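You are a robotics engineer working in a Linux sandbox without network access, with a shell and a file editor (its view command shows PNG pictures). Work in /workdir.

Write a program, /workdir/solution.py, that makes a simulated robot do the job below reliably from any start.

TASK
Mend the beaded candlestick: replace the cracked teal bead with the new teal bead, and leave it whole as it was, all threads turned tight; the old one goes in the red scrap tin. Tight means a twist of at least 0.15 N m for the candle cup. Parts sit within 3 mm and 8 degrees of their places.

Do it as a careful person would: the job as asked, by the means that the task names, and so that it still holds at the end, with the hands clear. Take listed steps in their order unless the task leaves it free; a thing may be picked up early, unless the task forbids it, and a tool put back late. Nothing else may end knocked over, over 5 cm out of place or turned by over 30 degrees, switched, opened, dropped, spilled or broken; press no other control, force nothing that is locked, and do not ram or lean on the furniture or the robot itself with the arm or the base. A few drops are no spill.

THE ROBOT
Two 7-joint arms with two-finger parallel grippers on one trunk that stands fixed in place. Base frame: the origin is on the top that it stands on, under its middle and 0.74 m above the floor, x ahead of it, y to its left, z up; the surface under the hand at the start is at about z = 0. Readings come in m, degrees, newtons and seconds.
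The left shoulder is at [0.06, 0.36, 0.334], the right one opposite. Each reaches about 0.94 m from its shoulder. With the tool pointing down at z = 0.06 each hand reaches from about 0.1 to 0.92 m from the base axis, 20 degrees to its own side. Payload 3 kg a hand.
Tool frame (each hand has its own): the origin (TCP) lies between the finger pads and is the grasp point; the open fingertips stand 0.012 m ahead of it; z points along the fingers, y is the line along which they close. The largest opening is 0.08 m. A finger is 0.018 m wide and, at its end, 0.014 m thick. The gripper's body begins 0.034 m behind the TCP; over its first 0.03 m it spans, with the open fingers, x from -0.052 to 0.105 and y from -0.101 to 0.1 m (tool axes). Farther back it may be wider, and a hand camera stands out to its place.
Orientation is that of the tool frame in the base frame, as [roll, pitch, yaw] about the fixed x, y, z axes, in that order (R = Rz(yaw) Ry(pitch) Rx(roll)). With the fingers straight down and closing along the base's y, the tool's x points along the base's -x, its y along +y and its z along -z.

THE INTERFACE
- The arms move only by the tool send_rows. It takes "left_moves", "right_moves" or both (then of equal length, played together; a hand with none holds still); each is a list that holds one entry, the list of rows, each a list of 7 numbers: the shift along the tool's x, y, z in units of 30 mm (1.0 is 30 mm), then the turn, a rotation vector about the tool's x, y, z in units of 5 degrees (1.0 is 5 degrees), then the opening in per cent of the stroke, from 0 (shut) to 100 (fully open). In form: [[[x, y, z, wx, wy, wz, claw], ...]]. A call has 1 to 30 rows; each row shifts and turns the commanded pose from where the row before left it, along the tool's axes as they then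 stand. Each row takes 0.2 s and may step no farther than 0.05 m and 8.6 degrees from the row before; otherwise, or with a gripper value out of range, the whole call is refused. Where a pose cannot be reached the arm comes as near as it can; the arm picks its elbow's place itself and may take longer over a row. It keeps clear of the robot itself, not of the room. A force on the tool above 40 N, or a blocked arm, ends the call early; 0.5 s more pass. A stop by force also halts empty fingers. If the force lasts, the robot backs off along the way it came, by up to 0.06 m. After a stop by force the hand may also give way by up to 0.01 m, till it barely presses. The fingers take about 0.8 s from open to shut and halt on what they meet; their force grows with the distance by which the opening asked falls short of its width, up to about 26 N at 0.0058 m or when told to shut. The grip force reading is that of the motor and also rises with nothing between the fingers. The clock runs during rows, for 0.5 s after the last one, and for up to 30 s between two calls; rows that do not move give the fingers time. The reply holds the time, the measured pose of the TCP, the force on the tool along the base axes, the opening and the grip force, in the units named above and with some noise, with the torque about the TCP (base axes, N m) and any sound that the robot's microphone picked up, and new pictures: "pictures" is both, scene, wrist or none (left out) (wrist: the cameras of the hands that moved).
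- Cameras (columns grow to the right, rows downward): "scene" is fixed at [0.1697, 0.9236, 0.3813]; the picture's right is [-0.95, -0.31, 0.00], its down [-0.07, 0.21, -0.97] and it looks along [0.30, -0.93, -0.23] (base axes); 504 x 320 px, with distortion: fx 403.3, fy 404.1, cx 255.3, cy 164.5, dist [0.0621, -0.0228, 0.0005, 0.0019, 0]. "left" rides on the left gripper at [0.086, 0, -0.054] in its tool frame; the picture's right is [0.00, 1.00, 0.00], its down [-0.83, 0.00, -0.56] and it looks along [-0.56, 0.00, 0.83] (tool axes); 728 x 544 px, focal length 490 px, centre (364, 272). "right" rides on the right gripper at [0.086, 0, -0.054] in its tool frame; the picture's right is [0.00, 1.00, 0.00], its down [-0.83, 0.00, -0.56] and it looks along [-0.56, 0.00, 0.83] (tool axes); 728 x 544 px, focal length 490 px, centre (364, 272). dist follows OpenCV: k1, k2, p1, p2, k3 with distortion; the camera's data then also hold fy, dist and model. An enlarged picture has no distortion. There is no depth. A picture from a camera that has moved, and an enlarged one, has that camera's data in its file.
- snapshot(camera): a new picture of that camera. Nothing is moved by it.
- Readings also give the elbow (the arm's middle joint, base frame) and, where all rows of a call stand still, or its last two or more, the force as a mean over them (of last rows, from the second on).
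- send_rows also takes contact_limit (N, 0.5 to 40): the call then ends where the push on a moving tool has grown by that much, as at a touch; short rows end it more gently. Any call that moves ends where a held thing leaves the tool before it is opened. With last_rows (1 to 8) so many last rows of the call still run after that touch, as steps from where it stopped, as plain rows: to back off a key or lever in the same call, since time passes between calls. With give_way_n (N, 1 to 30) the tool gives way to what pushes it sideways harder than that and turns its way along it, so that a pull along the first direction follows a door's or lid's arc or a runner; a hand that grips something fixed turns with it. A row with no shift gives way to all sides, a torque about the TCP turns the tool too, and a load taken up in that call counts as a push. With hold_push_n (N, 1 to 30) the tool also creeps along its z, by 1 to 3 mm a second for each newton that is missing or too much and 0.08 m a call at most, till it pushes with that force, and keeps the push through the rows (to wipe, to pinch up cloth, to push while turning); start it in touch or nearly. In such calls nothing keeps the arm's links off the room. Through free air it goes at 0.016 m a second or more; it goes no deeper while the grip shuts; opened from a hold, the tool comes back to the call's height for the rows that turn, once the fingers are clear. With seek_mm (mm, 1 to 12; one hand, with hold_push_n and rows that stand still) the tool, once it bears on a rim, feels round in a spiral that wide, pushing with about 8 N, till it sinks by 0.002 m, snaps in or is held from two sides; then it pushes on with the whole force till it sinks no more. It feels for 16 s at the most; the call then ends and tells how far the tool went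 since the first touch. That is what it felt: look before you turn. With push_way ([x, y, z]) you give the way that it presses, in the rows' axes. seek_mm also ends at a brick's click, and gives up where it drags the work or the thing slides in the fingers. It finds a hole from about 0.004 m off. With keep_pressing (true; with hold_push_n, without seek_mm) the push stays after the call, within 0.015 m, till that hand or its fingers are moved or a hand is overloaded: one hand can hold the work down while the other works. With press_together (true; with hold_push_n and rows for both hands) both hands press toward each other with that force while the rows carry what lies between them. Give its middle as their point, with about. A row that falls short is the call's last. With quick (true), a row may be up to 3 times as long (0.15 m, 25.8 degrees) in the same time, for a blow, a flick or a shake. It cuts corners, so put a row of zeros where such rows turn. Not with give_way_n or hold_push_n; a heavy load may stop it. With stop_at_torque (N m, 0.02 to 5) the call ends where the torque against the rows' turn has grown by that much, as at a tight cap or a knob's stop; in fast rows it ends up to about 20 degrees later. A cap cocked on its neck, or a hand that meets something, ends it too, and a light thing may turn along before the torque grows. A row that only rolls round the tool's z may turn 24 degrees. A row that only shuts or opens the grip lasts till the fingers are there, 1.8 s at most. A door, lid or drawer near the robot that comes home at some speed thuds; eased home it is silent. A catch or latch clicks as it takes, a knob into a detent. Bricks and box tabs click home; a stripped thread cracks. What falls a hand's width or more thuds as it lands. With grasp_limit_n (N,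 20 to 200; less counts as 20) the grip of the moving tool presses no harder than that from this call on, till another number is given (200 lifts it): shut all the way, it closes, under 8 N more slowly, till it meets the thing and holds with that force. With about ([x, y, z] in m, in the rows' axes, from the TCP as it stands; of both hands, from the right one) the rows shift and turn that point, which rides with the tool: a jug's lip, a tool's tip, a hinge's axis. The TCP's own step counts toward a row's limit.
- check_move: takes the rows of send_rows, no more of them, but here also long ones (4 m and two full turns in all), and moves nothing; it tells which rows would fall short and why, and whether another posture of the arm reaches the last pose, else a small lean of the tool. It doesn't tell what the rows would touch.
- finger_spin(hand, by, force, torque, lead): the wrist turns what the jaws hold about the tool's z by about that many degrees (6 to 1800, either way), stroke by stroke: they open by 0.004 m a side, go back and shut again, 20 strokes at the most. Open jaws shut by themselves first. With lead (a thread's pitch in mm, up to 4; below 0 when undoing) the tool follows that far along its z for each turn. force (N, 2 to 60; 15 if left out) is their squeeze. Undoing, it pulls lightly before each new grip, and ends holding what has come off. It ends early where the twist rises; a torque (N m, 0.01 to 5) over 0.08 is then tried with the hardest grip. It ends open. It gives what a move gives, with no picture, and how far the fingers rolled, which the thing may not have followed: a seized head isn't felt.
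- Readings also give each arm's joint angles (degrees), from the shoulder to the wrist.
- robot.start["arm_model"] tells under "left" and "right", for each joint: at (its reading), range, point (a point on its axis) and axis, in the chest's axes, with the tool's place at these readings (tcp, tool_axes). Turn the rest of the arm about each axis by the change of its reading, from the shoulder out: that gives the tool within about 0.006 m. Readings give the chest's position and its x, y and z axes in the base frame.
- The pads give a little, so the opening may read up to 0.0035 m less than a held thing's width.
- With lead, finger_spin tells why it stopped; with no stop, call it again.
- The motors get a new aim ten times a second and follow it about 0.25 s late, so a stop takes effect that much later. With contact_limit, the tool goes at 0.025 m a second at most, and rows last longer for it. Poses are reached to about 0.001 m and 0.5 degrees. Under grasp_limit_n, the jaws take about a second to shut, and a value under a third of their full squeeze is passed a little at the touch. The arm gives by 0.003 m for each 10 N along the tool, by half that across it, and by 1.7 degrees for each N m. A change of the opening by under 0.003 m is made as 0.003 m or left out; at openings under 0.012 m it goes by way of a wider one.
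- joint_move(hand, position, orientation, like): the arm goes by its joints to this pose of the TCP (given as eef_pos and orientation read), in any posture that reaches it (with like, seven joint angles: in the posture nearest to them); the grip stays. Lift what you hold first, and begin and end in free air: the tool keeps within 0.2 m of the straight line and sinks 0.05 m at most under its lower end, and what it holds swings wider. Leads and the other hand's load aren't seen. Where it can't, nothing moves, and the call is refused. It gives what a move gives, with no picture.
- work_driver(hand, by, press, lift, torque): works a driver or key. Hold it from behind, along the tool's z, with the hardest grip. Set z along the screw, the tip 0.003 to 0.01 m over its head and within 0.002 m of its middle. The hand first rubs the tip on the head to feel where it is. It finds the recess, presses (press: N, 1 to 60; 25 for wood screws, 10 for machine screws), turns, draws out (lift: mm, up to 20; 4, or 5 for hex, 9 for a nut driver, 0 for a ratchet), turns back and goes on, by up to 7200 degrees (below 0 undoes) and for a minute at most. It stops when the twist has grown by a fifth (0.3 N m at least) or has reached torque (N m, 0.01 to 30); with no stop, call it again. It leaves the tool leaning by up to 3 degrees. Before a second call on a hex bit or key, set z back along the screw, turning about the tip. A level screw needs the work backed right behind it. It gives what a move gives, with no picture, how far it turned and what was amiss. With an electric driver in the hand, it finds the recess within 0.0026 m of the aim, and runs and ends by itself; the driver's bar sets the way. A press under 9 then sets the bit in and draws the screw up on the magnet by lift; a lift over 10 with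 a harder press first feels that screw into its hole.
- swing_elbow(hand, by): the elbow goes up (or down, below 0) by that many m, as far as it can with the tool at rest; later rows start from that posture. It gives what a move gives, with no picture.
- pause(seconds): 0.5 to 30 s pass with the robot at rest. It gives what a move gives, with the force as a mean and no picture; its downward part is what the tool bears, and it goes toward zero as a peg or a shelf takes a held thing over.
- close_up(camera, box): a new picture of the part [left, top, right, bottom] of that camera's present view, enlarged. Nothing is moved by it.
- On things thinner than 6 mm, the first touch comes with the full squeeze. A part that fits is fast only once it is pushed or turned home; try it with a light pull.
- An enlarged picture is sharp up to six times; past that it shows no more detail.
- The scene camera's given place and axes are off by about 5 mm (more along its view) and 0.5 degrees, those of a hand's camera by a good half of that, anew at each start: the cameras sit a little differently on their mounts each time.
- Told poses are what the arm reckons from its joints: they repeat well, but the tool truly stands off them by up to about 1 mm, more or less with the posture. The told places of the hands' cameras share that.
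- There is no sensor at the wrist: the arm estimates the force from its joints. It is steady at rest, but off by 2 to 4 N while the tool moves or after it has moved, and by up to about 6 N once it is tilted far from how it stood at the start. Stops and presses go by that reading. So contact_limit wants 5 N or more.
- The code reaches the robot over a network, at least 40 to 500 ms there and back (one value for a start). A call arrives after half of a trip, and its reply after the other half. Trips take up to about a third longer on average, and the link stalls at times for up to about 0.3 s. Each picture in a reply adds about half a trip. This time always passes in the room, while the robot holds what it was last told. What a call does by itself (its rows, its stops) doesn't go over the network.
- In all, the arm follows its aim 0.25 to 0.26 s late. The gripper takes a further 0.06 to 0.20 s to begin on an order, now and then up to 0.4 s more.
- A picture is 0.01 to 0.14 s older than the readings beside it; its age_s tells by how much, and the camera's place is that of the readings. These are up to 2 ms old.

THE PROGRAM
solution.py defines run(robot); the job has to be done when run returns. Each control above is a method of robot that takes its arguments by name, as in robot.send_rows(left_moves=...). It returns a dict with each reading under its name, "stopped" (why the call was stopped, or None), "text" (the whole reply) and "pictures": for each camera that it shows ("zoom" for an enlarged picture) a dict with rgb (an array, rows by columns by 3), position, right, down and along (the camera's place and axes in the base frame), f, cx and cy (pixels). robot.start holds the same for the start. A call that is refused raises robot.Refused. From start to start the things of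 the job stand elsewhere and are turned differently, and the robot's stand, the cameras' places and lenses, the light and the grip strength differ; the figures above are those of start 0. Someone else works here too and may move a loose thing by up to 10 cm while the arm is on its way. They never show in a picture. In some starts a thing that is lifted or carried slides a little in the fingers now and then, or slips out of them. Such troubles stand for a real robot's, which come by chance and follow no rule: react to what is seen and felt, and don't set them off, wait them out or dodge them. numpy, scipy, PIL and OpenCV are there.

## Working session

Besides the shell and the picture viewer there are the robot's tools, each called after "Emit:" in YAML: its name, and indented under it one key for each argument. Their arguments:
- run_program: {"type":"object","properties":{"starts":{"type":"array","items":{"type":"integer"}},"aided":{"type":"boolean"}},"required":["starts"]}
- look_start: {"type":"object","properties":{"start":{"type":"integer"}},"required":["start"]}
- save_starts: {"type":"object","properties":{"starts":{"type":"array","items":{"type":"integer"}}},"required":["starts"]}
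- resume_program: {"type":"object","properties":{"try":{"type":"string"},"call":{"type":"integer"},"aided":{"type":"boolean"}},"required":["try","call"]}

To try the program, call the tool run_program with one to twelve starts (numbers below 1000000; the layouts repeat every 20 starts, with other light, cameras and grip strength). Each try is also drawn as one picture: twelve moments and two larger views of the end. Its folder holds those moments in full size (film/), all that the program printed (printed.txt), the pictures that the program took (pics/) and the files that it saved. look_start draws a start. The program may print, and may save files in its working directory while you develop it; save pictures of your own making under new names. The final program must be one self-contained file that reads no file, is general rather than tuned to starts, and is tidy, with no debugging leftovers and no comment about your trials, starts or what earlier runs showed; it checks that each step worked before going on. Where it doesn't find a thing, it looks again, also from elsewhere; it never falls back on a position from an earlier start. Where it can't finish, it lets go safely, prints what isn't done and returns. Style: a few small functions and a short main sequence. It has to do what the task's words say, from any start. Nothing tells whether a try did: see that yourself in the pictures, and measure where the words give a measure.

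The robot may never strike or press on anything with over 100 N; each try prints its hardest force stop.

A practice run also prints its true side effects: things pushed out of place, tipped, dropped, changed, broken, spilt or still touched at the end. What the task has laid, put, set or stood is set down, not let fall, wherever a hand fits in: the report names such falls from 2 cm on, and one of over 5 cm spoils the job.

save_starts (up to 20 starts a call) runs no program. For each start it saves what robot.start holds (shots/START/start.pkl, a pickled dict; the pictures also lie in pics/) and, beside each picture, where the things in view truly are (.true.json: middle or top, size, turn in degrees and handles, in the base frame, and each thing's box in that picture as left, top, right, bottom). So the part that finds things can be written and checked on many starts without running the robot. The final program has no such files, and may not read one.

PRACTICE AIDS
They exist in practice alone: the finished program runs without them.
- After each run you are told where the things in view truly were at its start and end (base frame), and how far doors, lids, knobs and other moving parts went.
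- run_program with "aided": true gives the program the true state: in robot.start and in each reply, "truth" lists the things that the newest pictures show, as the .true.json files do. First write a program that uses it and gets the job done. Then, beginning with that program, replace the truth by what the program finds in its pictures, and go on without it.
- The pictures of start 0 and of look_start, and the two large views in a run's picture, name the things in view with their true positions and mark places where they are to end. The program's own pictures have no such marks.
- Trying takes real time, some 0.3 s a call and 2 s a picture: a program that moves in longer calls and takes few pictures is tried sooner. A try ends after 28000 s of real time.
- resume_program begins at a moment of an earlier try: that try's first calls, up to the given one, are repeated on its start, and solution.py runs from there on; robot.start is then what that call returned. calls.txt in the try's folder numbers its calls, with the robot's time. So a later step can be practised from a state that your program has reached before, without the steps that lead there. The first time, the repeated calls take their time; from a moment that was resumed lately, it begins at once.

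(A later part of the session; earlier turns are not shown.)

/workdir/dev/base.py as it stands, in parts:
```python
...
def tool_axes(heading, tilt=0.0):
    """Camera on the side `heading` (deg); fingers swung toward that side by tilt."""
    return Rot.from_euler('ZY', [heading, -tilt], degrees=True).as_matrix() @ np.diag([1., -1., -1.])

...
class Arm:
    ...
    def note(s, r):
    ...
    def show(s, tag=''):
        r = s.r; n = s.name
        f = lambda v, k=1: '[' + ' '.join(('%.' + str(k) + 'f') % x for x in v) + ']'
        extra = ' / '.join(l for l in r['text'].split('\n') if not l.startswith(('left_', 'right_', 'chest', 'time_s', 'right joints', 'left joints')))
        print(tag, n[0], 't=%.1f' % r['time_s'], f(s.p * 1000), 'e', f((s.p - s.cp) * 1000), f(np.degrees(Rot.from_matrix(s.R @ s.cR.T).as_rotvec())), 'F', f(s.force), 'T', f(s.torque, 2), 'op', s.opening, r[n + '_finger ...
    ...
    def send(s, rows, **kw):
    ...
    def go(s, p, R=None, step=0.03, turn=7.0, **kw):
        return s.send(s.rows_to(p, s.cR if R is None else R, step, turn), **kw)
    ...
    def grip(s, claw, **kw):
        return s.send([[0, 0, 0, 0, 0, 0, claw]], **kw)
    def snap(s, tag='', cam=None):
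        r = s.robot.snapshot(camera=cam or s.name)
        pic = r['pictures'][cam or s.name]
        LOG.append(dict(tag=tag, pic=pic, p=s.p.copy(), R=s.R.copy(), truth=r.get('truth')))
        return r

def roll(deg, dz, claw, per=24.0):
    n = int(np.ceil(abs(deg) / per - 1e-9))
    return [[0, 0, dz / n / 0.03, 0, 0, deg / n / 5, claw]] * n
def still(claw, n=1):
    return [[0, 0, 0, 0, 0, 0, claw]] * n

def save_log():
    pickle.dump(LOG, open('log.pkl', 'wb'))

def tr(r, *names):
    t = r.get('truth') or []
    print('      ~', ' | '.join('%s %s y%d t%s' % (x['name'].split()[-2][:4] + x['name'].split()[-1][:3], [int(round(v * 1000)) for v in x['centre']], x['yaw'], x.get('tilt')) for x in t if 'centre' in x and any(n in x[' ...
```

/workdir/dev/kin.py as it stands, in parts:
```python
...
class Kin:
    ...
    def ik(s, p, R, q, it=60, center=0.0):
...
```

```bash
cd /workdir; d=$(ls -d runs/* | tail -1); echo $d; cut -c1-400 $d/printed.txt; tail -2 $d/calls.txt
```

```text
runs/007_start0
small 0.004 l t=99.7 [349.7 550.1 451.6] e [0.3 0.0 -0.5] [0.0 0.0 0.0] F [1.0 0.6 -1.0] T [0.01 0.08 -0.04] op 0.0801 0.0 q [-15 -40 -14 137 -9 83 -24] 
small 0.006 l t=104.2 [349.4 550.3 455.2] e [-0.3 0.2 -0.0] [0.0 0.0 0.0] F [1.2 0.6 -0.9] T [-0.09 0.22 -0.10] op 0.0801 0.0 q [-15 -40 -14 136 -9 83 -24] 
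small 0.014 l t=108.8 [349.5 550.1 463.3] e [0.1 -0.2 -0.3] [0.0 0.0 0.0] F [1.3 0.7 -2.2] T [-0.26 0.17 0.01] op 0.0801 0.0 q [-14 -40 -14 135 -9 84 -24] 
wound r t=110.6 [336.2 145.3 212.8] e [-0.1 -0.5 0.3] [-0.2 0.3 -0.5] F [-1.8 -0.3 0.7] T [0.07 -0.12 -0.09] op 0.0286 26.1 q [23 17 40 120 -14 48 -166] 
down r t=112.0 [335.9 146.2 195.0] e [-0.1 0.2 0.0] [-0.2 0.3 0.0] F [-0.3 -0.3 -1.2] T [0.04 -0.05 0.09] op 0.0286 26.1 q [23 19 39 120 -16 46 -166] 
      ~ candfoo [336, 146, 93] y-114 t0 | candcup [337, 146, 192] y-89 t0
push r t=113.2 [335.5 145.8 193.0] e [0.0 0.0 0.0] [0.0 0.0 0.0] F [-2.6 -2.6 4.9] T [0.04 -0.23 0.06] op 0.0286 26.1 q [23 19 39 121 -17 45 -165] 
      ~ candfoo [336, 146, 93] y-114 t0 | candcup [336, 146, 190] y-89 t0
do0 r t=116.6 [336.5 146.1 191.6] e [0.0 0.0 0.0] [0.0 0.0 0.0] F [-2.4 -5.4 12.1] T [0.28 -0.09 -0.02] op 0.0286 26.4 q [54 15 8 121 -3 44 66] 
      ~ candfoo [336, 146, 93] y-114 t0 | candcup [336, 146, 189] y31 t0
do1 r t=124.2 [336.4 146.5 185.4] e [0.0 0.0 0.0] [0.0 0.0 0.0] F [-0.1 -6.6 11.0] T [0.24 -0.12 0.06] op 0.0286 26.0 q [53 16 9 121 -4 43 66] 
      ~ candfoo [336, 146, 93] y-114 t0 | candcup [336, 146, 189] y151 t0
do2 r t=132.1 [336.3 146.4 179.4] e [0.0 0.0 0.0] [0.0 0.0 0.0] F [0.2 -1.1 13.5] T [-0.35 -0.05 0.00] op 0.0255 26.0 q [52 16 9 121 -4 42 66] 
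      ~ candfoo [336, 146, 93] y-114 t0 | candcup [336, 146, 188] y-89 t0
do3 r t=137.7 [336.5 146.2 179.3] e [0.0 0.0 0.0] [0.0 0.0 0.0] F [-1.1 -1.3 3.8] T [0.03 0.05 0.09] op 0.0255 25.6 q [28 20 34 121 -16 44 -93] stopped in row 4 (right hand): the torque grew by the amount asked; the commanded pose is now the measured one
      ~ candfoo [336, 146, 93] y-114 t0 | candcup [336, 146, 188] y-161 t0
rest r t=138.8 [336.5 146.3 179.3] e [0.0 0.1 0.0] [0.0 0.0 0.0] F [-1.0 -1.6 3.4] T [0.01 0.06 0.09] op 0.0255 26.0 q [28 20 34 121 -16 44 -93] 
      ~ candfoo [336, 146, 93] y-114 t0 | candcup [336, 146, 188] y-161 t0
rest r t=140.0 [336.5 146.3 179.3] e [0.0 0.1 0.0] [0.0 0.0 0.0] F [-1.1 -1.7 3.2] T [0.00 0.08 0.09] op 0.0255 25.8 q [28 20 34 121 -16 44 -93] 
      ~ candfoo [336, 146, 93] y-114 t0 | candcup [336, 146, 188] y-161 t0
46 138.8 s send_rows
47 140.0 s send_rows
```

```bash
cd /workdir/dev && cat > e6.py <<'EOF'
def run(robot):
    R, L = Arm(robot, 'right'), Arm(robot, 'left')
    R.cR = tool_axes(np.degrees(np.arctan2(R.R[1, 0], R.R[0, 0])), 0)
    R.cR = R.R
    r = R.send(roll(-120, 0, 0)); R.show('wound')
    r = R.go([0.336, 0.146, 0.1925], step=0.005); R.show('down'); tr(r, 'foot', 'cup')
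    down = lambda mm, claw=0: [[0, 0, mm / 30, 0, 0, 0, claw]]
    for i in range(13):
        r = R.send(down(3.5) + roll(240, 0, 0), stop_at_torque=0.15); R.show('do%d' % i); tr(r, 'foot', 'cup')
        if r['stopped']: break
        r = R.send(down(-2.7) + still(48) + roll(-240, 0, 48) + down(-0.8, 48) + still(0))
    r = R.send(still(0, 3)); R.show('rest'); tr(r, 'foot', 'cup')
    r = R.send(down(4) + still(0, 3)); R.show('push'); tr(r, 'foot', 'cup')
    for i in range(10):
        r = R.send(roll(3, 0, 0, 1.5) + still(0, 2)); R.show('more'); tr(r, 'foot', 'cup')
    save_log()
EOF
cat base.py e6.py > ../solution.py
```

```text
(no output)
```

Emit:
resume_program:
  try: "006_start0"
  call: 32
  aided: true

```text
start 0: the program ran to its end; ended at 178 s after 31 calls; force stops 0; side effects: candle cup is still touched; picture: runs/008_start0/film.png
truly, at the start (base frame, m): candlestick foot middle [0.336, 0.146, 0.093], turned -118.0 degrees; brass spacer middle [0.336, 0.146, 0.041], turned -118.0 degrees; large white bead middle [0.336, 0.146, 0.064], turned -118.0 degrees; new teal bead middle [0.32, 0.331, 0.03], turned -97.0 degrees; brass spacer middle [0.336, 0.146, 0.123], turned -118.0 degrees; large orange bead middle [0.336, 0.146, 0.142], turned -118.0 degrees; drip pan middle [0.336, 0.146, 0.161], turned -118.0 degrees; candle cup middle [0.336, 0.146, 0.183], turned -118.0 degrees; cracked teal bead middle [0.336, 0.146, 0.1], turned -118.0 degrees; candlestick leaflet middle [0.618, 0.148, 0.133], turned -91.0 degrees; red scrap tin middle [0.336, -0.054, 0.026], turned -97.0 degrees; repair board middle [0.321, 0.16, 0.012], turned -97.0 degrees
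truly, at the end (base frame, m): candlestick foot middle [0.336, 0.147, 0.093], turned -115.0 degrees; brass spacer middle [0.336, 0.147, 0.041], turned -115.0 degrees; large white bead middle [0.336, 0.147, 0.064], turned -115.0 degrees; new teal bead middle [0.321, 0.331, 0.03], turned -97.0 degrees; brass spacer middle [0.337, 0.147, 0.123], turned -115.0 degrees; large orange bead middle [0.337, 0.147, 0.142], turned -115.0 degrees; drip pan middle [0.337, 0.147, 0.161], turned -115.0 degrees; candle cup middle [0.337, 0.147, 0.183], turned -118.0 degrees; cracked teal bead middle [0.336, 0.147, 0.1], turned -115.0 degrees; scrap tin top [0.336, -0.053, 0.016], turned -97.0 degrees; repair board middle [0.321, 0.16, 0.012], turned -97.0 degrees; red scrap tin middle [0.336, -0.053, 0.026], turned -97.0 degrees; candlestick leaflet middle [0.618, 0.148, 0.133], turned -91.0 degrees
foo [336, 146, 93] y-115 t0 | candcup [336, 146, 183] y-88 t0
push r t=164.6 [336.7 146.5 191.6] e [0.1 0.2 4.0] [-0.0 0.0 0.1] F [-2.7 -1.9 10.2] T [-0.29 -0.02 0.11] op 0.0286 26.3 q [60 15 2 121 -1 44 64] 
      ~ candfoo [336, 146, 93] y-115 t0 | candcup [336, 146, 183] y-88 t0
more r t=165.9 [336.7 146.5 191.6] e [0.1 0.2 4.0] [-0.0 -0.1 0.3] F [-2.8 -4.6 7.9] T [-0.02 -0.08 0.09] op 0.0286 25.9 q [60 15 2 121 -1 44 67] 
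      ~ candfoo [336, 146, 93] y-115 t0 | candcup [336, 146, 183] y-91 t0
more r t=167.3 [336.7 146.5 191.5] e [0.1 0.2 3.9] [-0.0 -0.1 0.2] F [-3.0 -2.6 10.0] T [-0.06 0.07 0.20] op 0.0286 25.7 q [60 15 1 121 -1 44 70] 
      ~ candfoo [336, 146, 93] y-115 t0 | candcup [336, 146, 183] y-94 t0
more r t=168.7 [336.8 146.5 191.5] e [0.2 0.2 3.9] [-0.1 -0.1 0.2] F [-3.9 -4.0 10.5] T [0.10 0.09 0.14] op 0.0286 26.1 q [61 15 1 121 -1 44 73] 
      ~ candfoo [336, 146, 93] y-115 t0 | candcup [336, 146, 183] y-97 t0
more r t=170.0 [336.8 146.5 191.5] e [0.2 0.2 3.9] [-0.1 -0.2 0.3] F [-2.5 -4.6 10.4] T [0.13 0.15 0.09] op 0.0286 25.7 q [61 15 0 121 -0 44 76] 
      ~ candfoo [336, 146, 93] y-115 t0 | candcup [336, 146, 183] y-100 t0
more r t=171.4 [336.8 146.6 191.5] e [0.2 0.3 3.9] [-0.1 -0.3 0.2] F [-4.1 -5.5 9.5] T [0.24 -0.26 0.12] op 0.0286 25.3 q [61 15 0 121 -0 44 79] 
      ~ candfoo [336, 147, 93] y-115 t0 | candcup [336, 147, 183] y-103 t0
more r t=172.7 [336.8 146.6 191.5] e [0.2 0.3 3.9] [-0.1 -0.3 0.1] F [-3.0 -3.7 11.1] T [0.01 -0.14 0.17] op 0.0286 26.3 q [62 15 -0 121 -0 44 82] 
      ~ candfoo [336, 147, 93] y-115 t0 | candcup [336, 147, 183] y-106 t0
more r t=174.1 [336.8 146.7 191.5] e [0.2 0.4 3.9] [-0.2 -0.3 0.4] F [-3.2 -3.7 10.9] T [0.05 -0.07 0.20] op 0.0286 26.5 q [62 15 -0 121 -0 44 84] 
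      ~ candfoo [336, 147, 93] y-115 t0 | candcup [336, 147, 183] y-109 t0
more r t=175.4 [336.8 146.7 191.4] e [0.2 0.4 3.8] [-0.2 -0.3 0.2] F [-3.0 -2.6 11.6] T [-0.11 -0.05 0.14] op 0.0286 25.2 q [62 15 -1 121 -0 44 87] 
      ~ candfoo [336, 147, 93] y-115 t0 | candcup [336, 147, 183] y-112 t0
more r t=176.8 [336.8 146.7 191.4] e [0.2 0.4 3.8] [-0.2 -0.2 0.3] F [-3.9 -3.7 10.7] T [0.13 -0.15 0.09] op 0.0286 26.3 q [63 15 -1 121 0 44 90] 
      ~ candfoo [336, 147, 93] y-115 t0 | candcup [337, 147, 183] y-115 t0
more r t=178.1 [336.8 146.8 191.4] e [0.2 0.5 3.8] [-0.2 -0.3 0.3] F [-2.6 -5.3 11.5] T [0.21 0.04 0.08] op 0.0286 25.9 q [63 15 -2 121 0 44 93] 
      ~ candfoo [336, 147, 93] y-115 t0 | candcup [337, 147, 183] y-118 t0
```

```bash
cd /workdir; d=$(ls -d runs/* | tail -1); echo $d; tail -1 $d/calls.txt; head -12 $d/printed.txt | cut -c1-300
```

```text
runs/008_start0
63 178.1 s send_rows
wound r t=96.8 [336.3 145.3 212.1] e [0.0 -0.5 -0.4] [-0.2 0.3 -0.9] F [-0.5 -1.1 0.5] T [0.19 0.00 0.07] op 0.0286 26.1 q [23 17 40 120 -14 48 -166] 
down r t=98.3 [335.4 145.6 192.7] e [-0.6 -0.4 0.2] [-0.2 0.2 -0.4] F [-1.2 -1.1 -0.1] T [0.00 -0.06 0.01] op 0.0286 26.0 q [24 19 39 121 -17 45 -165] 
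      ~ candfoo [336, 146, 93] y-114 t0 | candcup [336, 146, 190] y-89 t0
do0 r t=102.0 [336.4 146.1 191.7] e [0.4 0.1 2.7] [-0.2 -0.1 -0.3] F [-1.4 -1.8 4.1] T [0.07 -0.26 0.06] op 0.0286 25.6 q [56 15 6 121 -2 44 65] 
      ~ candfoo [336, 146, 93] y-114 t0 | candcup [336, 146, 189] y31 t0
do1 r t=109.1 [336.2 146.0 191.7] e [0.2 -0.0 2.7] [-0.2 -0.1 -0.1] F [-1.0 -2.5 8.3] T [0.03 -0.22 0.04] op 0.0286 26.2 q [54 15 7 121 -3 44 65] 
      ~ candfoo [336, 146, 93] y-114 t0 | candcup [336, 146, 189] y151 t0
do2 r t=116.2 [336.5 146.2 191.7] e [0.5 0.2 2.7] [-0.3 -0.1 -0.3] F [-1.1 0.0 6.7] T [-0.09 -0.28 0.03] op 0.0286 26.3 q [55 15 7 121 -3 44 65] 
      ~ candfoo [336, 146, 93] y-114 t0 | candcup [336, 146, 188] y-89 t0
do3 r t=123.1 [336.2 146.2 191.7] e [0.2 0.2 2.7] [-0.2 -0.1 -0.4] F [0.5 -2.5 6.7] T [0.02 0.06 0.10] op 0.0286 25.8 q [56 15 6 121 -2 43 65] 
      ~ candfoo [336, 146, 93] y-114 t0 | candcup [336, 146, 187] y31 t0
do4 r t=132.0 [336.2 146.1 191.8] e [0.2 0.1 2.8] [-0.2 -0.1 0.0] F [0.8 0.7 7.4] T [-0.31 -0.14 0.02] op 0.0288 25.7 q [58 15 3 121 -1 44 64] 
```

```bash
cd /workdir; sed -n 12,30p runs/008_start0/printed.txt | cut -c1-300
```

```text
do4 r t=132.0 [336.2 146.1 191.8] e [0.2 0.1 2.8] [-0.2 -0.1 0.0] F [0.8 0.7 7.4] T [-0.31 -0.14 0.02] op 0.0288 25.7 q [58 15 3 121 -1 44 64] 
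      ~ candfoo [336, 146, 93] y-115 t0 | candcup [336, 146, 186] y151 t0
do5 r t=139.0 [336.2 146.4 191.7] e [0.2 0.4 2.7] [-0.3 0.0 -0.3] F [-0.9 -4.7 8.7] T [0.14 0.04 0.11] op 0.0288 26.2 q [58 15 3 121 -1 44 64] 
      ~ candfoo [336, 146, 93] y-115 t0 | candcup [336, 146, 185] y-89 t0
do6 r t=145.9 [336.1 146.3 192.1] e [0.1 0.3 3.1] [-0.2 0.0 -0.2] F [0.7 -1.7 4.8] T [-0.20 -0.14 0.11] op 0.0288 26.2 q [58 15 3 121 -1 44 64] 
      ~ candfoo [336, 146, 93] y-115 t0 | candcup [336, 146, 185] y31 t0
do7 r t=154.2 [335.9 146.6 191.6] e [-0.1 0.6 2.6] [-0.3 0.1 -0.1] F [-2.6 -2.8 8.4] T [0.05 0.00 0.08] op 0.0288 26.1 q [60 15 1 121 -0 44 64] 
      ~ candfoo [336, 146, 93] y-115 t0 | candcup [336, 146, 184] y151 t0
do8 r t=162.1 [336.6 146.3 191.6] e [0.0 0.0 0.0] [0.0 0.0 0.0] F [-0.6 1.5 1.8] T [-0.19 -0.05 0.10] op 0.0286 26.2 q [60 15 2 121 -1 44 64] stopped in row 11 (right hand): the torque grew by the amount asked; the commanded pose is now the measured one
      ~ candfoo [336, 146, 93] y-115 t0 | candcup [336, 146, 183] y-88 t0
rest r t=163.2 [336.6 146.3 191.6] e [0.0 0.0 0.0] [-0.0 0.0 0.1] F [-0.8 1.4 1.9] T [-0.17 -0.04 0.10] op 0.0286 26.0 q [60 15 2 121 -1 44 64] 
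      ~ candfoo [336, 146, 93] y-115 t0 | candcup [336, 146, 183] y-88 t0
push r t=164.6 [336.7 146.5 191.6] e [0.1 0.2 4.0] [-0.0 0.0 0.1] F [-2.7 -1.9 10.2] T [-0.29 -0.02 0.11] op 0.0286 26.3 q [60 15 2 121 -1 44 64] 
      ~ candfoo [336, 146, 93] y-115 t0 | candcup [336, 146, 183] y-88 t0
more r t=165.9 [336.7 146.5 191.6] e [0.1 0.2 4.0] [-0.0 -0.1 0.3] F [-2.8 -4.6 7.9] T [-0.02 -0.08 0.09] op 0.0286 25.9 q [60 15 2 121 -1 44 67] 
      ~ candfoo [336, 146, 93] y-115 t0 | candcup [336, 146, 183] y-91 t0
more r t=167.3 [336.7 146.5 191.5] e [0.1 0.2 3.9] [-0.0 -0.1 0.2] F [-3.0 -2.6 10.0] T [-0.06 0.07 0.20] op 0.0286 25.7 q [60 15 1 121 -1 44 70] 
      ~ candfoo [336, 146, 93] y-115 t0 | candcup [336, 146, 183] y-94 t0
more r t=168.7 [336.8 146.5 191.5] e [0.2 0.2 3.9] [-0.1 -0.1 0.2] F [-3.9 -4.0 10.5] T [0.10 0.09 0.14] op 0.0286 26.1 q [61 15 1 121 -1 44 73] 
```

```bash
cd /workdir/dev && cat > e7.py <<'EOF'
def run(robot):
    R, L = Arm(robot, 'right'), Arm(robot, 'left')
    down = lambda mm, claw=0: [[0, 0, mm / 30, 0, 0, 0, claw]]
    def tz(n=4):
        v = [R.torque[2]]
        for i in range(n):
            r = R.note(robot.pause(seconds=0.5)); v.append(R.torque[2])
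        print('      Tz', np.round(v, 2), 'mean %.3f' % np.mean(v), [k for k in r if 'mean' in k])
    r = R.send(down(-4) + still(48) + roll(-216, 0, 48)); R.show('open'); tz()
    r = R.send(roll(12, 0, 48)); R.show('open+'); tz(); tr(r, 'foot', 'cup')
    r = R.send(still(0) + down(4)); R.show('shut'); tz(); tr(r, 'foot', 'cup')
    for i in range(12):
        r = R.send(roll(10, 0, 0, 5)); R.show('more'); tz(3); tr(r, 'foot', 'cup')
    save_log()
EOF
cat base.py e7.py > ../solution.py
```

```text
(no output)
```

Emit:
resume_program:
  try: "008_start0"
  call: 63
  aided: true

```text
start 0: the program ran to its end; ended at 245 s after 63 calls; force stops 0; side effects: candle cup is still touched; picture: runs/009_start0/film.png
truly, at the start (base frame, m): candlestick foot middle [0.336, 0.146, 0.093], turned -118.0 degrees; brass spacer middle [0.336, 0.146, 0.041], turned -118.0 degrees; large white bead middle [0.336, 0.146, 0.064], turned -118.0 degrees; new teal bead middle [0.32, 0.331, 0.03], turned -97.0 degrees; brass spacer middle [0.336, 0.146, 0.123], turned -118.0 degrees; large orange bead middle [0.336, 0.146, 0.142], turned -118.0 degrees; drip pan middle [0.336, 0.146, 0.161], turned -118.0 degrees; candle cup middle [0.336, 0.146, 0.183], turned -118.0 degrees; cracked teal bead middle [0.336, 0.146, 0.1], turned -118.0 degrees; candlestick leaflet middle [0.618, 0.148, 0.133], turned -91.0 degrees; red scrap tin middle [0.336, -0.054, 0.026], turned -97.0 degrees; repair board middle [0.321, 0.16, 0.012], turned -97.0 degrees
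truly, at the end (base frame, m): candlestick foot middle [0.338, 0.146, 0.093], turned -155.0 degrees; brass spacer middle [0.338, 0.146, 0.041], turned -156.0 degrees; large white bead middle [0.338, 0.146, 0.064], turned -156.0 degrees; new teal bead middle [0.321, 0.331, 0.03], turned -97.0 degrees; brass spacer middle [0.338, 0.146, 0.123], turned -156.0 degrees; large orange bead middle [0.338, 0.146, 0.142], turned -156.0 degrees; drip pan middle [0.338, 0.146, 0.161], turned -156.0 degrees; candle cup middle [0.338, 0.146, 0.183], turned 135.0 degrees; cracked teal bead middle [0.338, 0.146, 0.1], turned -156.0 degrees; repair board middle [0.321, 0.16, 0.012], turned -97.0 degrees; red scrap tin middle [0.337, -0.053, 0.026], turned -97.0 degrees; candlestick leaflet middle [0.618, 0.148, 0.133], turned -91.0 degrees
rce']
      ~ candfoo [337, 147, 93] y-116 t0 | candcup [337, 147, 183] y-152 t0
more r t=213.2 [336.5 147.3 190.9] e [-0.2 0.4 -0.8] [-0.0 0.3 0.3] F [-2.9 -2.7 8.8] T [0.25 -0.06 0.20] op 0.028 26.3 q [44 16 18 121 -7 44 -56] 
      Tz [0.2  0.14 0.13 0.11] mean 0.145 ['left_mean force', 'right_mean force']
      ~ candfoo [336, 148, 93] y-118 t0 | candcup [336, 148, 183] y-162 t0
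more r t=217.3 [337.0 146.8 190.8] e [0.3 -0.1 -0.9] [0.0 0.3 0.2] F [0.3 -1.2 8.6] T [-0.06 0.15 0.27] op 0.028 25.5 q [45 16 17 121 -7 44 -46] 
      Tz [0.27 0.19 0.17 0.16] mean 0.198 ['left_mean force', 'right_mean force']
      ~ candfoo [337, 147, 93] y-120 t0 | candcup [337, 147, 183] y-172 t0
more r t=221.4 [336.8 147.0 190.7] e [0.1 0.1 -1.0] [0.1 0.4 0.2] F [-0.2 2.0 8.7] T [-0.09 0.12 0.18] op 0.028 25.8 q [46 16 16 121 -6 44 -37] 
      Tz [0.18 0.11 0.1  0.09] mean 0.120 ['left_mean force', 'right_mean force']
      ~ candfoo [337, 147, 93] y-124 t0 | candcup [337, 147, 183] y178 t0
more r t=225.5 [336.7 147.3 190.7] e [0.0 0.4 -1.0] [0.1 0.3 0.3] F [-1.8 -0.9 7.6] T [0.24 0.00 0.30] op 0.028 25.7 q [47 16 14 121 -6 44 -27] 
      Tz [0.3  0.23 0.21 0.17] mean 0.228 ['left_mean force', 'right_mean force']
      ~ candfoo [337, 148, 93] y-129 t0 | candcup [337, 148, 183] y168 t0
more r t=229.6 [336.5 146.9 190.6] e [-0.2 0.0 -1.1] [0.1 0.3 0.4] F [-2.0 -3.7 9.8] T [0.33 0.01 0.30] op 0.028 26.3 q [48 16 13 121 -5 44 -18] 
      Tz [0.3  0.27 0.24 0.22] mean 0.258 ['left_mean force', 'right_mean force']
      ~ candfoo [337, 147, 93] y-134 t0 | candcup [337, 147, 183] y159 t0
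more r t=233.7 [336.9 146.4 190.2] e [0.2 -0.5 -1.5] [0.3 0.2 0.4] F [-1.0 -1.1 7.7] T [0.17 -0.01 0.19] op 0.0283 26.2 q [50 16 12 121 -5 44 -8] 
      Tz [0.19 0.17 0.14 0.13] mean 0.158 ['left_mean force', 'right_mean force']
      ~ candfoo [337, 147, 93] y-141 t0 | candcup [337, 147, 183] y151 t0
more r t=237.8 [336.4 146.7 189.9] e [-0.3 -0.2 -1.8] [0.4 0.2 0.4] F [-1.9 -2.9 5.0] T [0.09 0.09 0.22] op 0.0283 26.0 q [51 16 11 121 -4 43 2] 
      Tz [0.22 0.17 0.15 0.14] mean 0.170 ['left_mean force', 'right_mean force']
      ~ candfoo [337, 147, 93] y-148 t0 | candcup [337, 147, 183] y143 t0
more r t=242.0 [337.2 146.5 189.7] e [0.5 -0.4 -2.0] [0.5 0.1 0.0] F [-0.7 0.0 5.3] T [0.05 -0.07 0.31] op 0.0286 26.1 q [52 16 10 121 -4 43 12] 
      Tz [0.31 0.25 0.21 0.19] mean 0.240 ['left_mean force', 'right_mean force']
      ~ candfoo [338, 146, 93] y-155 t0 | candcup [338, 146, 183] y135 t0
```

```bash
cd /workdir; d=$(ls -d runs/* | tail -1); echo $d; tail -1 $d/calls.txt; head -36 $d/printed.txt | cut -c1-250
```

```text
runs/009_start0
126 245.1 s pause
open r t=181.1 [336.0 146.4 191.4] e [-0.7 -0.5 -4.3] [0.3 0.1 0.3] F [-2.0 0.9 2.2] T [-0.04 -0.30 0.00] op 0.0386 0.1 q [37 17 25 121 -10 44 -116] 
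      Tz [0.   0.05 0.05 0.05 0.05] mean 0.040 ['left_mean force', 'right_mean force']
open+ r t=186.1 [336.3 146.4 191.5] e [-0.4 -0.5 -4.2] [0.2 0.2 -0.5] F [-0.6 0.7 0.3] T [-0.08 -0.03 0.09] op 0.0386 0.1 q [38 16 24 121 -10 44 -104] 
      Tz [0.09 0.09 0.09 0.08 0.08] mean 0.086 ['left_mean force', 'right_mean force']
      ~ candfoo [336, 147, 93] y-115 t0 | candcup [336, 147, 183] y-118 t0
shut r t=191.4 [336.5 146.9 191.6] e [-0.2 0.0 -0.1] [0.1 0.1 -0.2] F [-2.4 -0.1 10.0] T [-0.18 -0.01 0.09] op 0.0283 25.6 q [38 17 24 121 -10 44 -104] 
      Tz [0.09 0.08 0.09 0.09 0.09] mean 0.088 ['left_mean force', 'right_mean force']
      ~ candfoo [336, 147, 93] y-115 t0 | candcup [337, 147, 183] y-118 t0
more r t=196.6 [337.0 146.7 191.2] e [0.3 -0.2 -0.5] [-0.0 -0.1 0.2] F [0.1 -3.7 7.8] T [0.01 -0.02 0.11] op 0.028 26.4 q [40 16 22 121 -10 44 -94] 
      Tz [0.11 0.07 0.05 0.06] mean 0.072 ['left_mean force', 'right_mean force']
      ~ candfoo [337, 147, 93] y-115 t0 | candcup [337, 147, 183] y-123 t0
more r t=200.7 [336.8 146.7 191.1] e [0.1 -0.2 -0.6] [-0.0 0.1 0.1] F [-1.2 -0.3 9.0] T [-0.07 0.10 0.20] op 0.028 25.7 q [41 16 21 121 -9 44 -85] 
      Tz [0.2  0.13 0.12 0.07] mean 0.130 ['left_mean force', 'right_mean force']
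      ~ candfoo [336, 147, 93] y-116 t0 | candcup [336, 147, 183] y-133 t0
more r t=204.9 [336.9 146.7 191.1] e [0.2 -0.2 -0.6] [-0.0 0.2 0.1] F [-2.6 -4.4 7.6] T [0.01 -0.09 0.25] op 0.028 26.0 q [42 16 20 121 -8 44 -75] 
      Tz [0.25 0.16 0.08 0.08] mean 0.143 ['left_mean force', 'right_mean force']
      ~ candfoo [337, 147, 93] y-116 t0 | candcup [337, 147, 183] y-142 t0
more r t=209.0 [336.7 147.0 190.9] e [0.0 0.1 -0.8] [-0.1 0.2 0.4] F [-1.8 -3.3 9.6] T [0.14 0.07 0.27] op 0.028 25.9 q [43 16 19 121 -8 44 -66] 
      Tz [0.27 0.19 0.16 0.18] mean 0.200 ['left_mean force', 'right_mean force']
      ~ candfoo [337, 147, 93] y-116 t0 | candcup [337, 147, 183] y-152 t0
more r t=213.2 [336.5 147.3 190.9] e [-0.2 0.4 -0.8] [-0.0 0.3 0.3] F [-2.9 -2.7 8.8] T [0.25 -0.06 0.20] op 0.028 26.3 q [44 16 18 121 -7 44 -56] 
      Tz [0.2  0.14 0.13 0.11] mean 0.145 ['left_mean force', 'right_mean force']
      ~ candfoo [336, 148, 93] y-118 t0 | candcup [336, 148, 183] y-162 t0
more r t=217.3 [337.0 146.8 190.8] e [0.3 -0.1 -0.9] [0.0 0.3 0.2] F [0.3 -1.2 8.6] T [-0.06 0.15 0.27] op 0.028 25.5 q [45 16 17 121 -7 44 -46] 
      Tz [0.27 0.19 0.17 0.16] mean 0.198 ['left_mean force', 'right_mean force']
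      ~ candfoo [337, 147, 93] y-120 t0 | candcup [337, 147, 183] y-172 t0
more r t=221.4 [336.8 147.0 190.7] e [0.1 0.1 -1.0] [0.1 0.4 0.2] F [-0.2 2.0 8.7] T [-0.09 0.12 0.18] op 0.028 25.8 q [46 16 16 121 -6 44 -37] 
      Tz [0.18 0.11 0.1  0.09] mean 0.120 ['left_mean force', 'right_mean force']
      ~ candfoo [337, 147, 93] y-124 t0 | candcup [337, 147, 183] y178 t0
more r t=225.5 [336.7 147.3 190.7] e [0.0 0.4 -1.0] [0.1 0.3 0.3] F [-1.8 -0.9 7.6] T [0.24 0.00 0.30] op 0.028 25.7 q [47 16 14 121 -6 44 -27] 
      Tz [0.3  0.23 0.21 0.17] mean 0.228 ['left_mean force', 'right_mean force']
      ~ candfoo [337, 148, 93] y-129 t0 | candcup [337, 148, 183] y168 t0
more r t=229.6 [336.5 146.9 190.6] e [-0.2 0.0 -1.1] [0.1 0.3 0.4] F [-2.0 -3.7 9.8] T [0.33 0.01 0.30] op 0.028 26.3 q [48 16 13 121 -5 44 -18] 
      Tz [0.3  0.27 0.24 0.22] mean 0.258 ['left_mean force', 'right_mean force']
      ~ candfoo [337, 147, 93] y-134 t0 | candcup [337, 147, 183] y159 t0
more r t=233.7 [336.9 146.4 190.2] e [0.2 -0.5 -1.5] [0.3 0.2 0.4] F [-1.0 -1.1 7.7] T [0.17 -0.01 0.19] op 0.0283 26.2 q [50 16 12 121 -5 44 -8] 
```

```bash
cd /workdir/dev && cat > e8.py <<'EOF'
def run(robot):
    R, L = Arm(robot, 'right'), Arm(robot, 'left')
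    down = lambda mm, claw=0: [[0, 0, mm / 30, 0, 0, 0, claw]]
    r = R.send(still(48) + down(0, 48) + roll(-240, 0, 48)); R.show('open')
    R.go([0.3365, 0.1465, 0.193]); R.show('z')
    r = R.send(roll(12, 0, 48)); R.show('open+')
    r = R.send(still(0) + down(4) + down(4)); R.show('shut'); tr(r, 'foot', 'cup')
    for i in range(12):
        r = R.send(roll(20, 0, 0, 5)); R.show('more'); tr(r, 'foot', 'cup')
        r = R.note(robot.pause(seconds=0.5)); print('      then', R.torque[2], R.force[2])
    r = R.send(roll(-10, 0, 0, 5)); R.show('back'); tr(r, 'foot', 'cup')
    for i in range(5):
        r = R.send(roll(-20, 0, 0, 5)); R.show('back'); tr(r, 'foot', 'cup')
    save_log()
EOF
cat base.py e8.py > ../solution.py
```

```text
(no output)
```

Emit:
resume_program:
  try: "008_start0"
  call: 63
  aided: true

```text
start 0: the program ran to its end; ended at 222 s after 34 calls; force stops 0; side effects: candle pan is still touched; candle cup is still touched; picture: runs/010_start0/film.png
truly, at the start (base frame, m): candlestick foot middle [0.336, 0.146, 0.093], turned -118.0 degrees; brass spacer middle [0.336, 0.146, 0.041], turned -118.0 degrees; large white bead middle [0.336, 0.146, 0.064], turned -118.0 degrees; new teal bead middle [0.32, 0.331, 0.03], turned -97.0 degrees; brass spacer middle [0.336, 0.146, 0.123], turned -118.0 degrees; large orange bead middle [0.336, 0.146, 0.142], turned -118.0 degrees; drip pan middle [0.336, 0.146, 0.161], turned -118.0 degrees; candle cup middle [0.336, 0.146, 0.183], turned -118.0 degrees; cracked teal bead middle [0.336, 0.146, 0.1], turned -118.0 degrees; candlestick leaflet middle [0.618, 0.148, 0.133], turned -91.0 degrees; red scrap tin middle [0.336, -0.054, 0.026], turned -97.0 degrees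; repair board middle [0.321, 0.16, 0.012], turned -97.0 degrees
truly, at the end (base frame, m): candlestick foot middle [0.31, 0.144, 0.097], turned -176.0 degrees; brass spacer middle [0.311, 0.15, 0.045], turned -177.0 degrees; large white bead middle [0.311, 0.147, 0.068], turned -177.0 degrees; new teal bead middle [0.321, 0.331, 0.03], turned -97.0 degrees; brass spacer middle [0.31, 0.141, 0.127], turned -177.0 degrees; large orange bead middle [0.31, 0.139, 0.145], turned -177.0 degrees; drip pan middle [0.309, 0.137, 0.165], turned -177.0 degrees; candle cup middle [0.309, 0.135, 0.186], turned 113.0 degrees; cracked teal bead middle [0.31, 0.144, 0.104], turned -177.0 degrees; repair board middle [0.321, 0.16, 0.012], turned -97.0 degrees; red scrap tin middle [0.336, -0.053, 0.026], turned -97.0 degrees; candlestick leaflet middle [0.618, 0.148, 0.133], turned -91.0 degrees
0.09 0.26] op 0.0286 26.0 q [53 16 9 121 -4 43 28] 
      ~ candfoo [333, 141, 93] y-160 t0 | candcup [333, 141, 183] y130 t0
      then 0.21 8.18
more r t=205.2 [336.3 145.6 184.1] e [-0.3 -0.9 -0.9] [0.0 0.2 0.1] F [-4.4 -3.8 7.6] T [0.05 -0.18 0.27] op 0.0277 25.6 q [58 16 4 121 -2 43 46] 
      ~ candfoo [327, 143, 93] y-169 t0 | candcup [327, 143, 183] y121 t0
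      then 0.25 7.46
more r t=207.6 [337.7 145.4 183.7] e [1.1 -1.1 -1.3] [-0.2 0.1 -0.2] F [0.8 -4.4 7.5] T [-0.05 -0.09 0.04] op 0.0266 26.0 q [60 16 1 121 -1 43 66] 
      ~ candfoo [326, 145, 94] y-177 t0 | candcup [326, 146, 183] y113 t0
      then 0.04 7.42
more r t=210.7 [339.3 144.4 180.5] e [0.0 0.0 0.0] [0.0 0.0 0.0] F [2.1 -2.3 3.6] T [0.08 0.08 0.00] op 0.0 21.0 q [62 16 -1 121 0 42 85] stopped in row 4 (right hand): the held thing left the tool; the commanded pose is now the measured one
      ~ candfoo [319, 151, 94] y172 t1 | candcup [317, 151, 183] y101 t1
      then 0.0 3.51
more r t=213.1 [339.4 144.2 180.8] e [0.1 -0.2 0.3] [-0.2 0.2 -0.2] F [0.3 -5.1 3.5] T [0.33 -0.11 0.10] op 0.0 20.2 q [64 16 -3 121 1 43 104] 
      ~ candfoo [318, 152, 95] y172 t2 | candcup [317, 154, 184] y102 t2
      then 0.09 3.49
back r t=215.2 [339.2 144.9 180.2] e [-0.1 0.5 -0.3] [-0.3 0.2 0.2] F [0.7 -2.7 3.2] T [0.11 -0.05 0.06] op 0.0 20.3 q [63 16 -2 121 0 43 94] 
      ~ candfoo [319, 152, 94] y173 t1 | candcup [317, 153, 183] y102 t1
back r t=216.5 [338.6 145.5 181.1] e [-0.7 1.1 0.6] [0.0 -0.1 0.1] F [1.7 -1.8 2.2] T [0.31 -0.11 -0.06] op 0.0 20.5 q [60 16 1 121 -1 42 76] 
      ~ candfoo [318, 151, 94] y173 t1 | candcup [316, 151, 183] y102 t1
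back r t=217.9 [338.7 145.9 181.4] e [-0.6 1.5 0.9] [0.2 -0.0 0.1] F [1.6 1.0 2.7] T [-0.02 0.03 -0.01] op 0.0 20.0 q [57 16 4 121 -2 42 56] 
      ~ candfoo [318, 149, 95] y172 t2 | candcup [315, 148, 184] y102 t2
back r t=219.2 [338.8 146.0 182.2] e [-0.5 1.6 1.7] [0.2 -0.1 0.1] F [1.8 1.8 3.9] T [0.10 -0.07 -0.06] op 0.0 20.5 q [55 16 7 121 -3 42 37] 
      ~ candfoo [317, 148, 95] y172 t3 | candcup [313, 145, 184] y102 t3
back r t=220.6 [338.5 146.8 183.3] e [-0.8 2.4 2.8] [0.0 0.3 -0.1] F [2.2 2.0 5.1] T [0.11 0.19 -0.02] op 0.0 20.2 q [52 16 10 121 -4 43 18] 
      ~ candfoo [314, 147, 96] y177 t4 | candcup [311, 141, 185] y107 t4
back r t=221.9 [338.0 147.7 184.2] e [-1.3 3.3 3.7] [0.0 0.1 -0.1] F [-0.4 2.8 7.1] T [0.17 -0.12 -0.02] op 0.0 20.6 q [49 16 12 121 -5 43 -1] 
      ~ candfoo [310, 144, 97] y-176 t6 | candcup [309, 135, 186] y113 t6
```

```bash
cd /workdir; d=$(ls -d runs/* | tail -1); echo $d; tail -1 $d/calls.txt; head -28 $d/printed.txt | cut -c1-250
```

```text
runs/010_start0
97 221.9 s send_rows
open r t=181.7 [336.5 146.9 187.6] e [-0.2 0.0 -4.1] [0.3 0.3 0.4] F [-2.0 -0.9 0.8] T [0.07 -0.22 0.01] op 0.0386 0.1 q [32 18 30 121 -13 44 -138] 
z r t=182.5 [336.9 145.7 189.3] e [0.4 -0.8 -3.7] [0.4 0.4 -0.1] F [-1.2 -0.2 1.7] T [0.02 -0.12 0.00] op 0.0386 0.2 q [32 18 30 121 -13 44 -138] 
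open+ r t=183.2 [336.5 146.6 189.3] e [0.0 0.1 -3.7] [0.3 0.3 -0.1] F [-1.0 -0.7 2.5] T [0.12 -0.15 -0.03] op 0.0386 0.0 q [33 18 29 121 -12 44 -127] 
shut r t=184.6 [335.9 147.1 189.2] e [-0.7 0.6 4.2] [0.4 0.2 0.0] F [-4.3 -5.7 20.2] T [0.16 -0.08 0.06] op 0.028 26.0 q [33 18 29 121 -12 44 -126] 
      ~ candfoo [337, 147, 93] y-115 t0 | candcup [337, 147, 183] y-118 t0
more r t=185.9 [336.0 147.5 189.1] e [-0.6 1.0 4.1] [0.2 -0.0 0.3] F [-3.7 -3.9 16.9] T [0.13 -0.01 0.13] op 0.028 26.5 q [36 17 26 121 -11 44 -107] 
      ~ candfoo [337, 147, 93] y-116 t0 | candcup [337, 147, 183] y-137 t0
      then 0.07 17.15
more r t=188.3 [336.3 147.9 188.9] e [-0.3 1.4 3.9] [0.1 -0.1 0.4] F [-5.3 0.3 15.9] T [-0.11 -0.22 0.20] op 0.028 25.4 q [39 17 23 121 -10 44 -88] 
      ~ candfoo [337, 147, 93] y-116 t0 | candcup [337, 147, 183] y-157 t0
      then 0.1 15.91
more r t=190.7 [336.6 147.9 188.4] e [0.0 1.4 3.4] [0.1 0.1 0.6] F [-2.0 0.9 16.9] T [0.02 0.03 0.36] op 0.0283 25.8 q [41 17 21 121 -9 44 -69] 
      ~ candfoo [337, 147, 93] y-117 t0 | candcup [337, 147, 183] y-176 t0
      then 0.2 16.03
more r t=193.2 [336.8 147.3 186.1] e [0.2 0.8 1.1] [0.3 0.1 0.4] F [-2.3 -0.8 9.9] T [0.21 -0.23 0.27] op 0.0288 26.1 q [44 17 18 121 -8 43 -50] 
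      ~ candfoo [338, 146, 93] y-120 t0 | candcup [338, 146, 183] y178 t0
      then 0.19 10.1
more r t=195.6 [337.1 146.8 184.8] e [0.5 0.3 -0.2] [0.5 0.1 0.2] F [-1.0 -2.2 10.5] T [0.09 0.09 0.19] op 0.028 26.2 q [46 16 16 121 -7 42 -30] 
      ~ candfoo [338, 144, 93] y-126 t0 | candcup [338, 144, 183] y172 t0
      then 0.07 10.56
more r t=198.0 [337.6 146.2 184.5] e [1.0 -0.3 -0.5] [0.4 0.2 0.4] F [0.7 -0.9 7.6] T [0.07 0.15 0.30] op 0.0283 25.6 q [48 16 13 121 -6 43 -12] 
      ~ candfoo [337, 143, 93] y-135 t0 | candcup [337, 143, 183] y156 t0
      then 0.26 7.99
more r t=200.4 [337.1 145.9 184.1] e [0.5 -0.6 -0.9] [0.3 0.1 0.5] F [-0.1 -2.5 9.2] T [0.06 0.08 0.28] op 0.0286 25.9 q [51 16 11 121 -5 42 8] 
      ~ candfoo [335, 142, 93] y-151 t0 | candcup [335, 142, 183] y139 t0
      then 0.18 9.03
more r t=202.8 [338.0 145.8 184.0] e [1.4 -0.7 -1.0] [0.1 0.3 -0.0] F [1.5 -5.0 8.1] T [0.15 0.09 0.26] op 0.0286 26.0 q [53 16 9 121 -4 43 28] 
      ~ candfoo [333, 141, 93] y-160 t0 | candcup [333, 141, 183] y130 t0
```

```bash
cd /workdir/dev && cat > e9.py <<'EOF'
G = dict(cup=(0, 0, .028, 50), pan=(0, 0, .013, 95), orange=(0, 0, .018, 62), spacer=(48, .003, .0157, 55), teal=(53, .0014, .0213, 85))
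ZB = dict(cup=.164, pan=.156, orange=.128, spacer=.118, teal=.082)
def at(part, xy, z, h):
    t, a, b, _ = G[part]
    return np.array([xy[0] - a * np.cos(np.radians(h)), xy[1] - a * np.sin(np.radians(h)), z + b]), tool_axes(h, t)
def run(robot):
    R, L = Arm(robot, 'right'), Arm(robot, 'left')
    c = (0.336, 0.146)
    spots = dict(cup=(0.25, 0.03), pan=(0.25, -0.06), orange=(0.40, 0.25), spacer=(0.26, 0.25), teal=(0.30, 0.04))
    spots = dict(cup=(0.40, 0.38), pan=(0.24, -0.08), orange=(0.25, 0.38), spacer=(0.24, 0.25), teal=(0.25, 0.04))
    spots['cup'] = (0.41, 0.30)
    H = dict(cup=260, pan=240, orange=240, spacer=150, teal=150)
    def over(p, Rm):
        R.go([*R.cp[:2], 0.25], step=0.04); R.go([*p[:2], 0.25], Rm, step=0.04, turn=8.4)
    def put(part, xy, z, h):
        p, Rm = at(part, xy, z, h); over(p, Rm)
        R.go(p + [0, 0, 0.008]); R.show('above ' + part)
        r = R.go(p - [0, 0, 0.004], step=0.002, contact_limit=5); R.show('put ' + part); tr(r, part)
        r = R.grip(G[part][3]); R.snap('put ' + part); tr(r, part)
    def pick(part, xy, z, h):
        p, Rm = at(part, xy, z, h); over(p, Rm); R.grip(G[part][3]); R.snap('over ' + part)
        R.go([*p[:2], 0.2]); R.snap('over2 ' + part)
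        r = R.go(p, step=0.005, contact_limit=6); R.show('at ' + part)
        r = R.grip(0); R.show('grip ' + part); tr(r, part, 'foot'); R.snap('grip ' + part)
        r = R.go([*p[:2], 0.19 + G[part][2]], step=0.008); R.show('lift ' + part); tr(r, part, 'foot'); R.snap('lift ' + part)
    put('cup', spots['cup'], 0.012 + 0.002, H['cup'])
    for part in ('pan', 'orange', 'spacer', 'teal'):
        pick(part, c, ZB[part], H[part])
        put(part, spots[part], 0.012, H[part] + (-60 if part == 'spacer' else 0) * 0)
    R.go([*R.cp[:2], 0.25], step=0.04)
    save_log()
EOF
cat base.py e9.py > ../solution.py
```

```text
(no output)
```

```bash
cd /workdir/dev && cat > reach.py <<'EOF'
from kin import *
st = pickle.load(open('../shots/0/start.pkl', 'rb'))
K = Kin(st, 'right')
S = np.array([0.06, -0.36, 0.334])
for tilt, z in ((0, 0.03), (0, 0.26), (53, 0.03), (53, 0.24)):
    print('tilt', tilt, 'z', z, ' (margin/wrist distance cm)')
    phis = list(range(-135, 166, 30))
    print('      ' + ''.join('%8d' % f for f in phis))
    for r in np.arange(0.28, 0.86, 0.06):
        p = S * [1, 1, 0] + [r * .5, r * .866, z]
        out = {}
        for seq in ([f for f in phis if f > 0], [f for f in phis if f < 0][::-1]):
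            q = np.array([60, 20, 0, 110, 0, 70, 0.])
            for f in seq:
                Rm = tool_axes(240 + f, tilt)
                q1, e, m = K.ik(p, Rm, q, 50, 0.6)
                d = np.linalg.norm(p - 0.207 * Rm[:, 2] - S)
                out[f] = ('%3d/%2d' % (m, d * 100)) if e < 1e-3 else ('  -/%2d' % (d * 100))
                if e < 1e-3: q = q1
        print('%.2f  ' % r + ''.join('%8s' % out[f] for f in phis))
EOF
python3 reach.py
```

```text
tilt 0 z 0.03  (margin/wrist distance cm)
          -135    -105     -75     -45     -15      15      45      75     105     135     165
0.28     10/29   10/29    9/29    9/29    2/29    2/29    9/29    9/29   10/29   10/29   10/29
0.34     17/35   17/35   16/35   13/35   10/35   10/35   13/35   16/35   18/35   18/35   18/35
0.40     26/41   25/41   22/41   21/41   20/41   20/41   21/41   22/41   24/41   26/41   27/41
0.46     29/47   34/47   32/47   31/47   31/47   31/47   31/47   32/47   33/47   34/47   35/47
0.52     27/52   42/52   43/52   42/52   42/52   42/52   42/52   43/52   43/52   44/52   45/52
0.58     23/58   39/58   55/58   55/58   55/58   55/58   55/58   55/58   56/58   56/58   57/58
0.64     19/64   37/64   55/64   56/64   56/64   56/64   56/64   55/64   54/64   53/64   51/64
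0.70     14/70   33/70   47/70   48/70   48/70   48/70   48/70   47/70   46/70   46/70   44/70
0.76      6/76   28/76   36/76   36/76   36/76   36/76   36/76   36/76   36/76   35/76   35/76
0.82      -/82    -/82    -/82    -/82    -/82    -/82    -/82    -/82    -/82    -/82    -/82
tilt 0 z 0.26  (margin/wrist distance cm)
          -135    -105     -75     -45     -15      15      45      75     105     135     165
0.28      8/30    7/30    6/30    4/30    3/30    3/30    4/30    6/30    7/30    7/30    7/30
0.34     17/36   15/36   13/36   12/36   12/36   12/36   12/36   13/36   13/36   14/36   15/36
0.40     27/42   23/42   22/42   22/42   22/42   22/42   22/42   22/42   22/42   22/42   22/42
0.46     26/47   20/47   33/47   33/47   33/47   33/47   33/47   33/47   33/47   33/47   33/47
0.52      -/53   14/53   44/53   44/53   44/53   44/53   44/53   44/53   44/53   44/53   44/53
0.58     22/59   19/59   45/59   56/59   56/59   56/59   56/59   56/59   56/59   56/59   46/59
0.64     19/65   26/65   47/65   71/65   71/65   71/65   71/65   71/65   71/65   71/65   50/65
0.70     14/71   28/71   48/71   68/71   68/71   68/71   68/71   68/71   67/71   66/71   52/71
0.76      6/77   26/77   48/77   54/77   54/77   54/77   54/77   53/77   53/77   53/77   51/77
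0.82      -/83    -/83    -/83    -/83    -/83    -/83    -/83    -/83    -/83    -/83    -/83
tilt 53 z 0.03  (margin/wrist distance cm)
          -135    -105     -75     -45     -15      15      45      75     105     135     165
0.28      6/26   14/33   22/40   30/45   34/47   34/47   30/45   22/40   14/33    6/26    1/22
0.34     14/30   22/38   31/45   40/50   46/53   46/53   40/50   31/45   22/38   14/30    7/25
0.40     22/35   30/43   41/50   52/55   59/58   59/58   52/55   41/50   30/43   22/35    5/30
0.46     32/40   39/48   52/55   57/61   53/64   53/64   57/61   52/55   39/48   32/40    5/35
0.52     41/45   49/53   57/61   49/67   44/70   44/70   49/67   57/61   49/53   41/45    7/40
0.58     52/51   58/58   50/66   40/72   30/76   30/76   40/72   50/66   58/58   52/51   10/45
0.64     56/56   51/64   41/72   22/78    -/82    -/82   22/78   41/72   51/64   56/56   14/51
0.70     49/62   43/69   28/78    -/84    -/87    -/87    -/84   27/78   43/69   49/62   20/57
0.76     42/67   33/75    -/83    -/90    -/93    -/93    -/90    -/83   33/75   42/67   30/62
0.82     31/73    -/81    -/89    -/96    -/99    -/99    -/96    -/89    -/81   31/73   31/68
tilt 53 z 0.24  (margin/wrist distance cm)
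          -135    -105     -75     -45     -15      15      45      75     105     135     165
0.28      -/20    4/28   17/36   28/41   34/44   34/44   28/41   17/36    4/28    -/20    -/13
0.34      -/25   12/33   26/41   38/47   45/50   45/50   38/47   26/41   12/33    -/25    4/18
0.40     10/30   21/39   36/47   50/53   58/56   58/56   50/53   36/47   21/39   10/30   12/24
0.46     20/36   31/44   47/52   63/58   71/62   71/62   63/58   47/52   31/44   20/36   22/30
0.52     31/42   42/50   60/58   70/64   63/68   63/68   70/64   60/58   42/50   31/42   27/36
0.58     42/47   54/56   72/64   59/70   48/74   48/74   59/70   72/64   54/56   42/47   32/42
0.64     53/53   62/61   62/70   43/76    -/80    -/80   42/76   62/70   66/61   53/53   40/48
0.70     52/59   57/67   49/76    -/82    -/86    -/86    -/82   49/76   66/67   65/59   43/54
0.76     45/65   51/73    -/81    -/88    -/92    -/92    -/88    -/81   55/73   65/65   43/60
0.82     37/71   37/79    -/87    -/94    -/98    -/98    -/94    -/87   37/79   55/71   44/66
```

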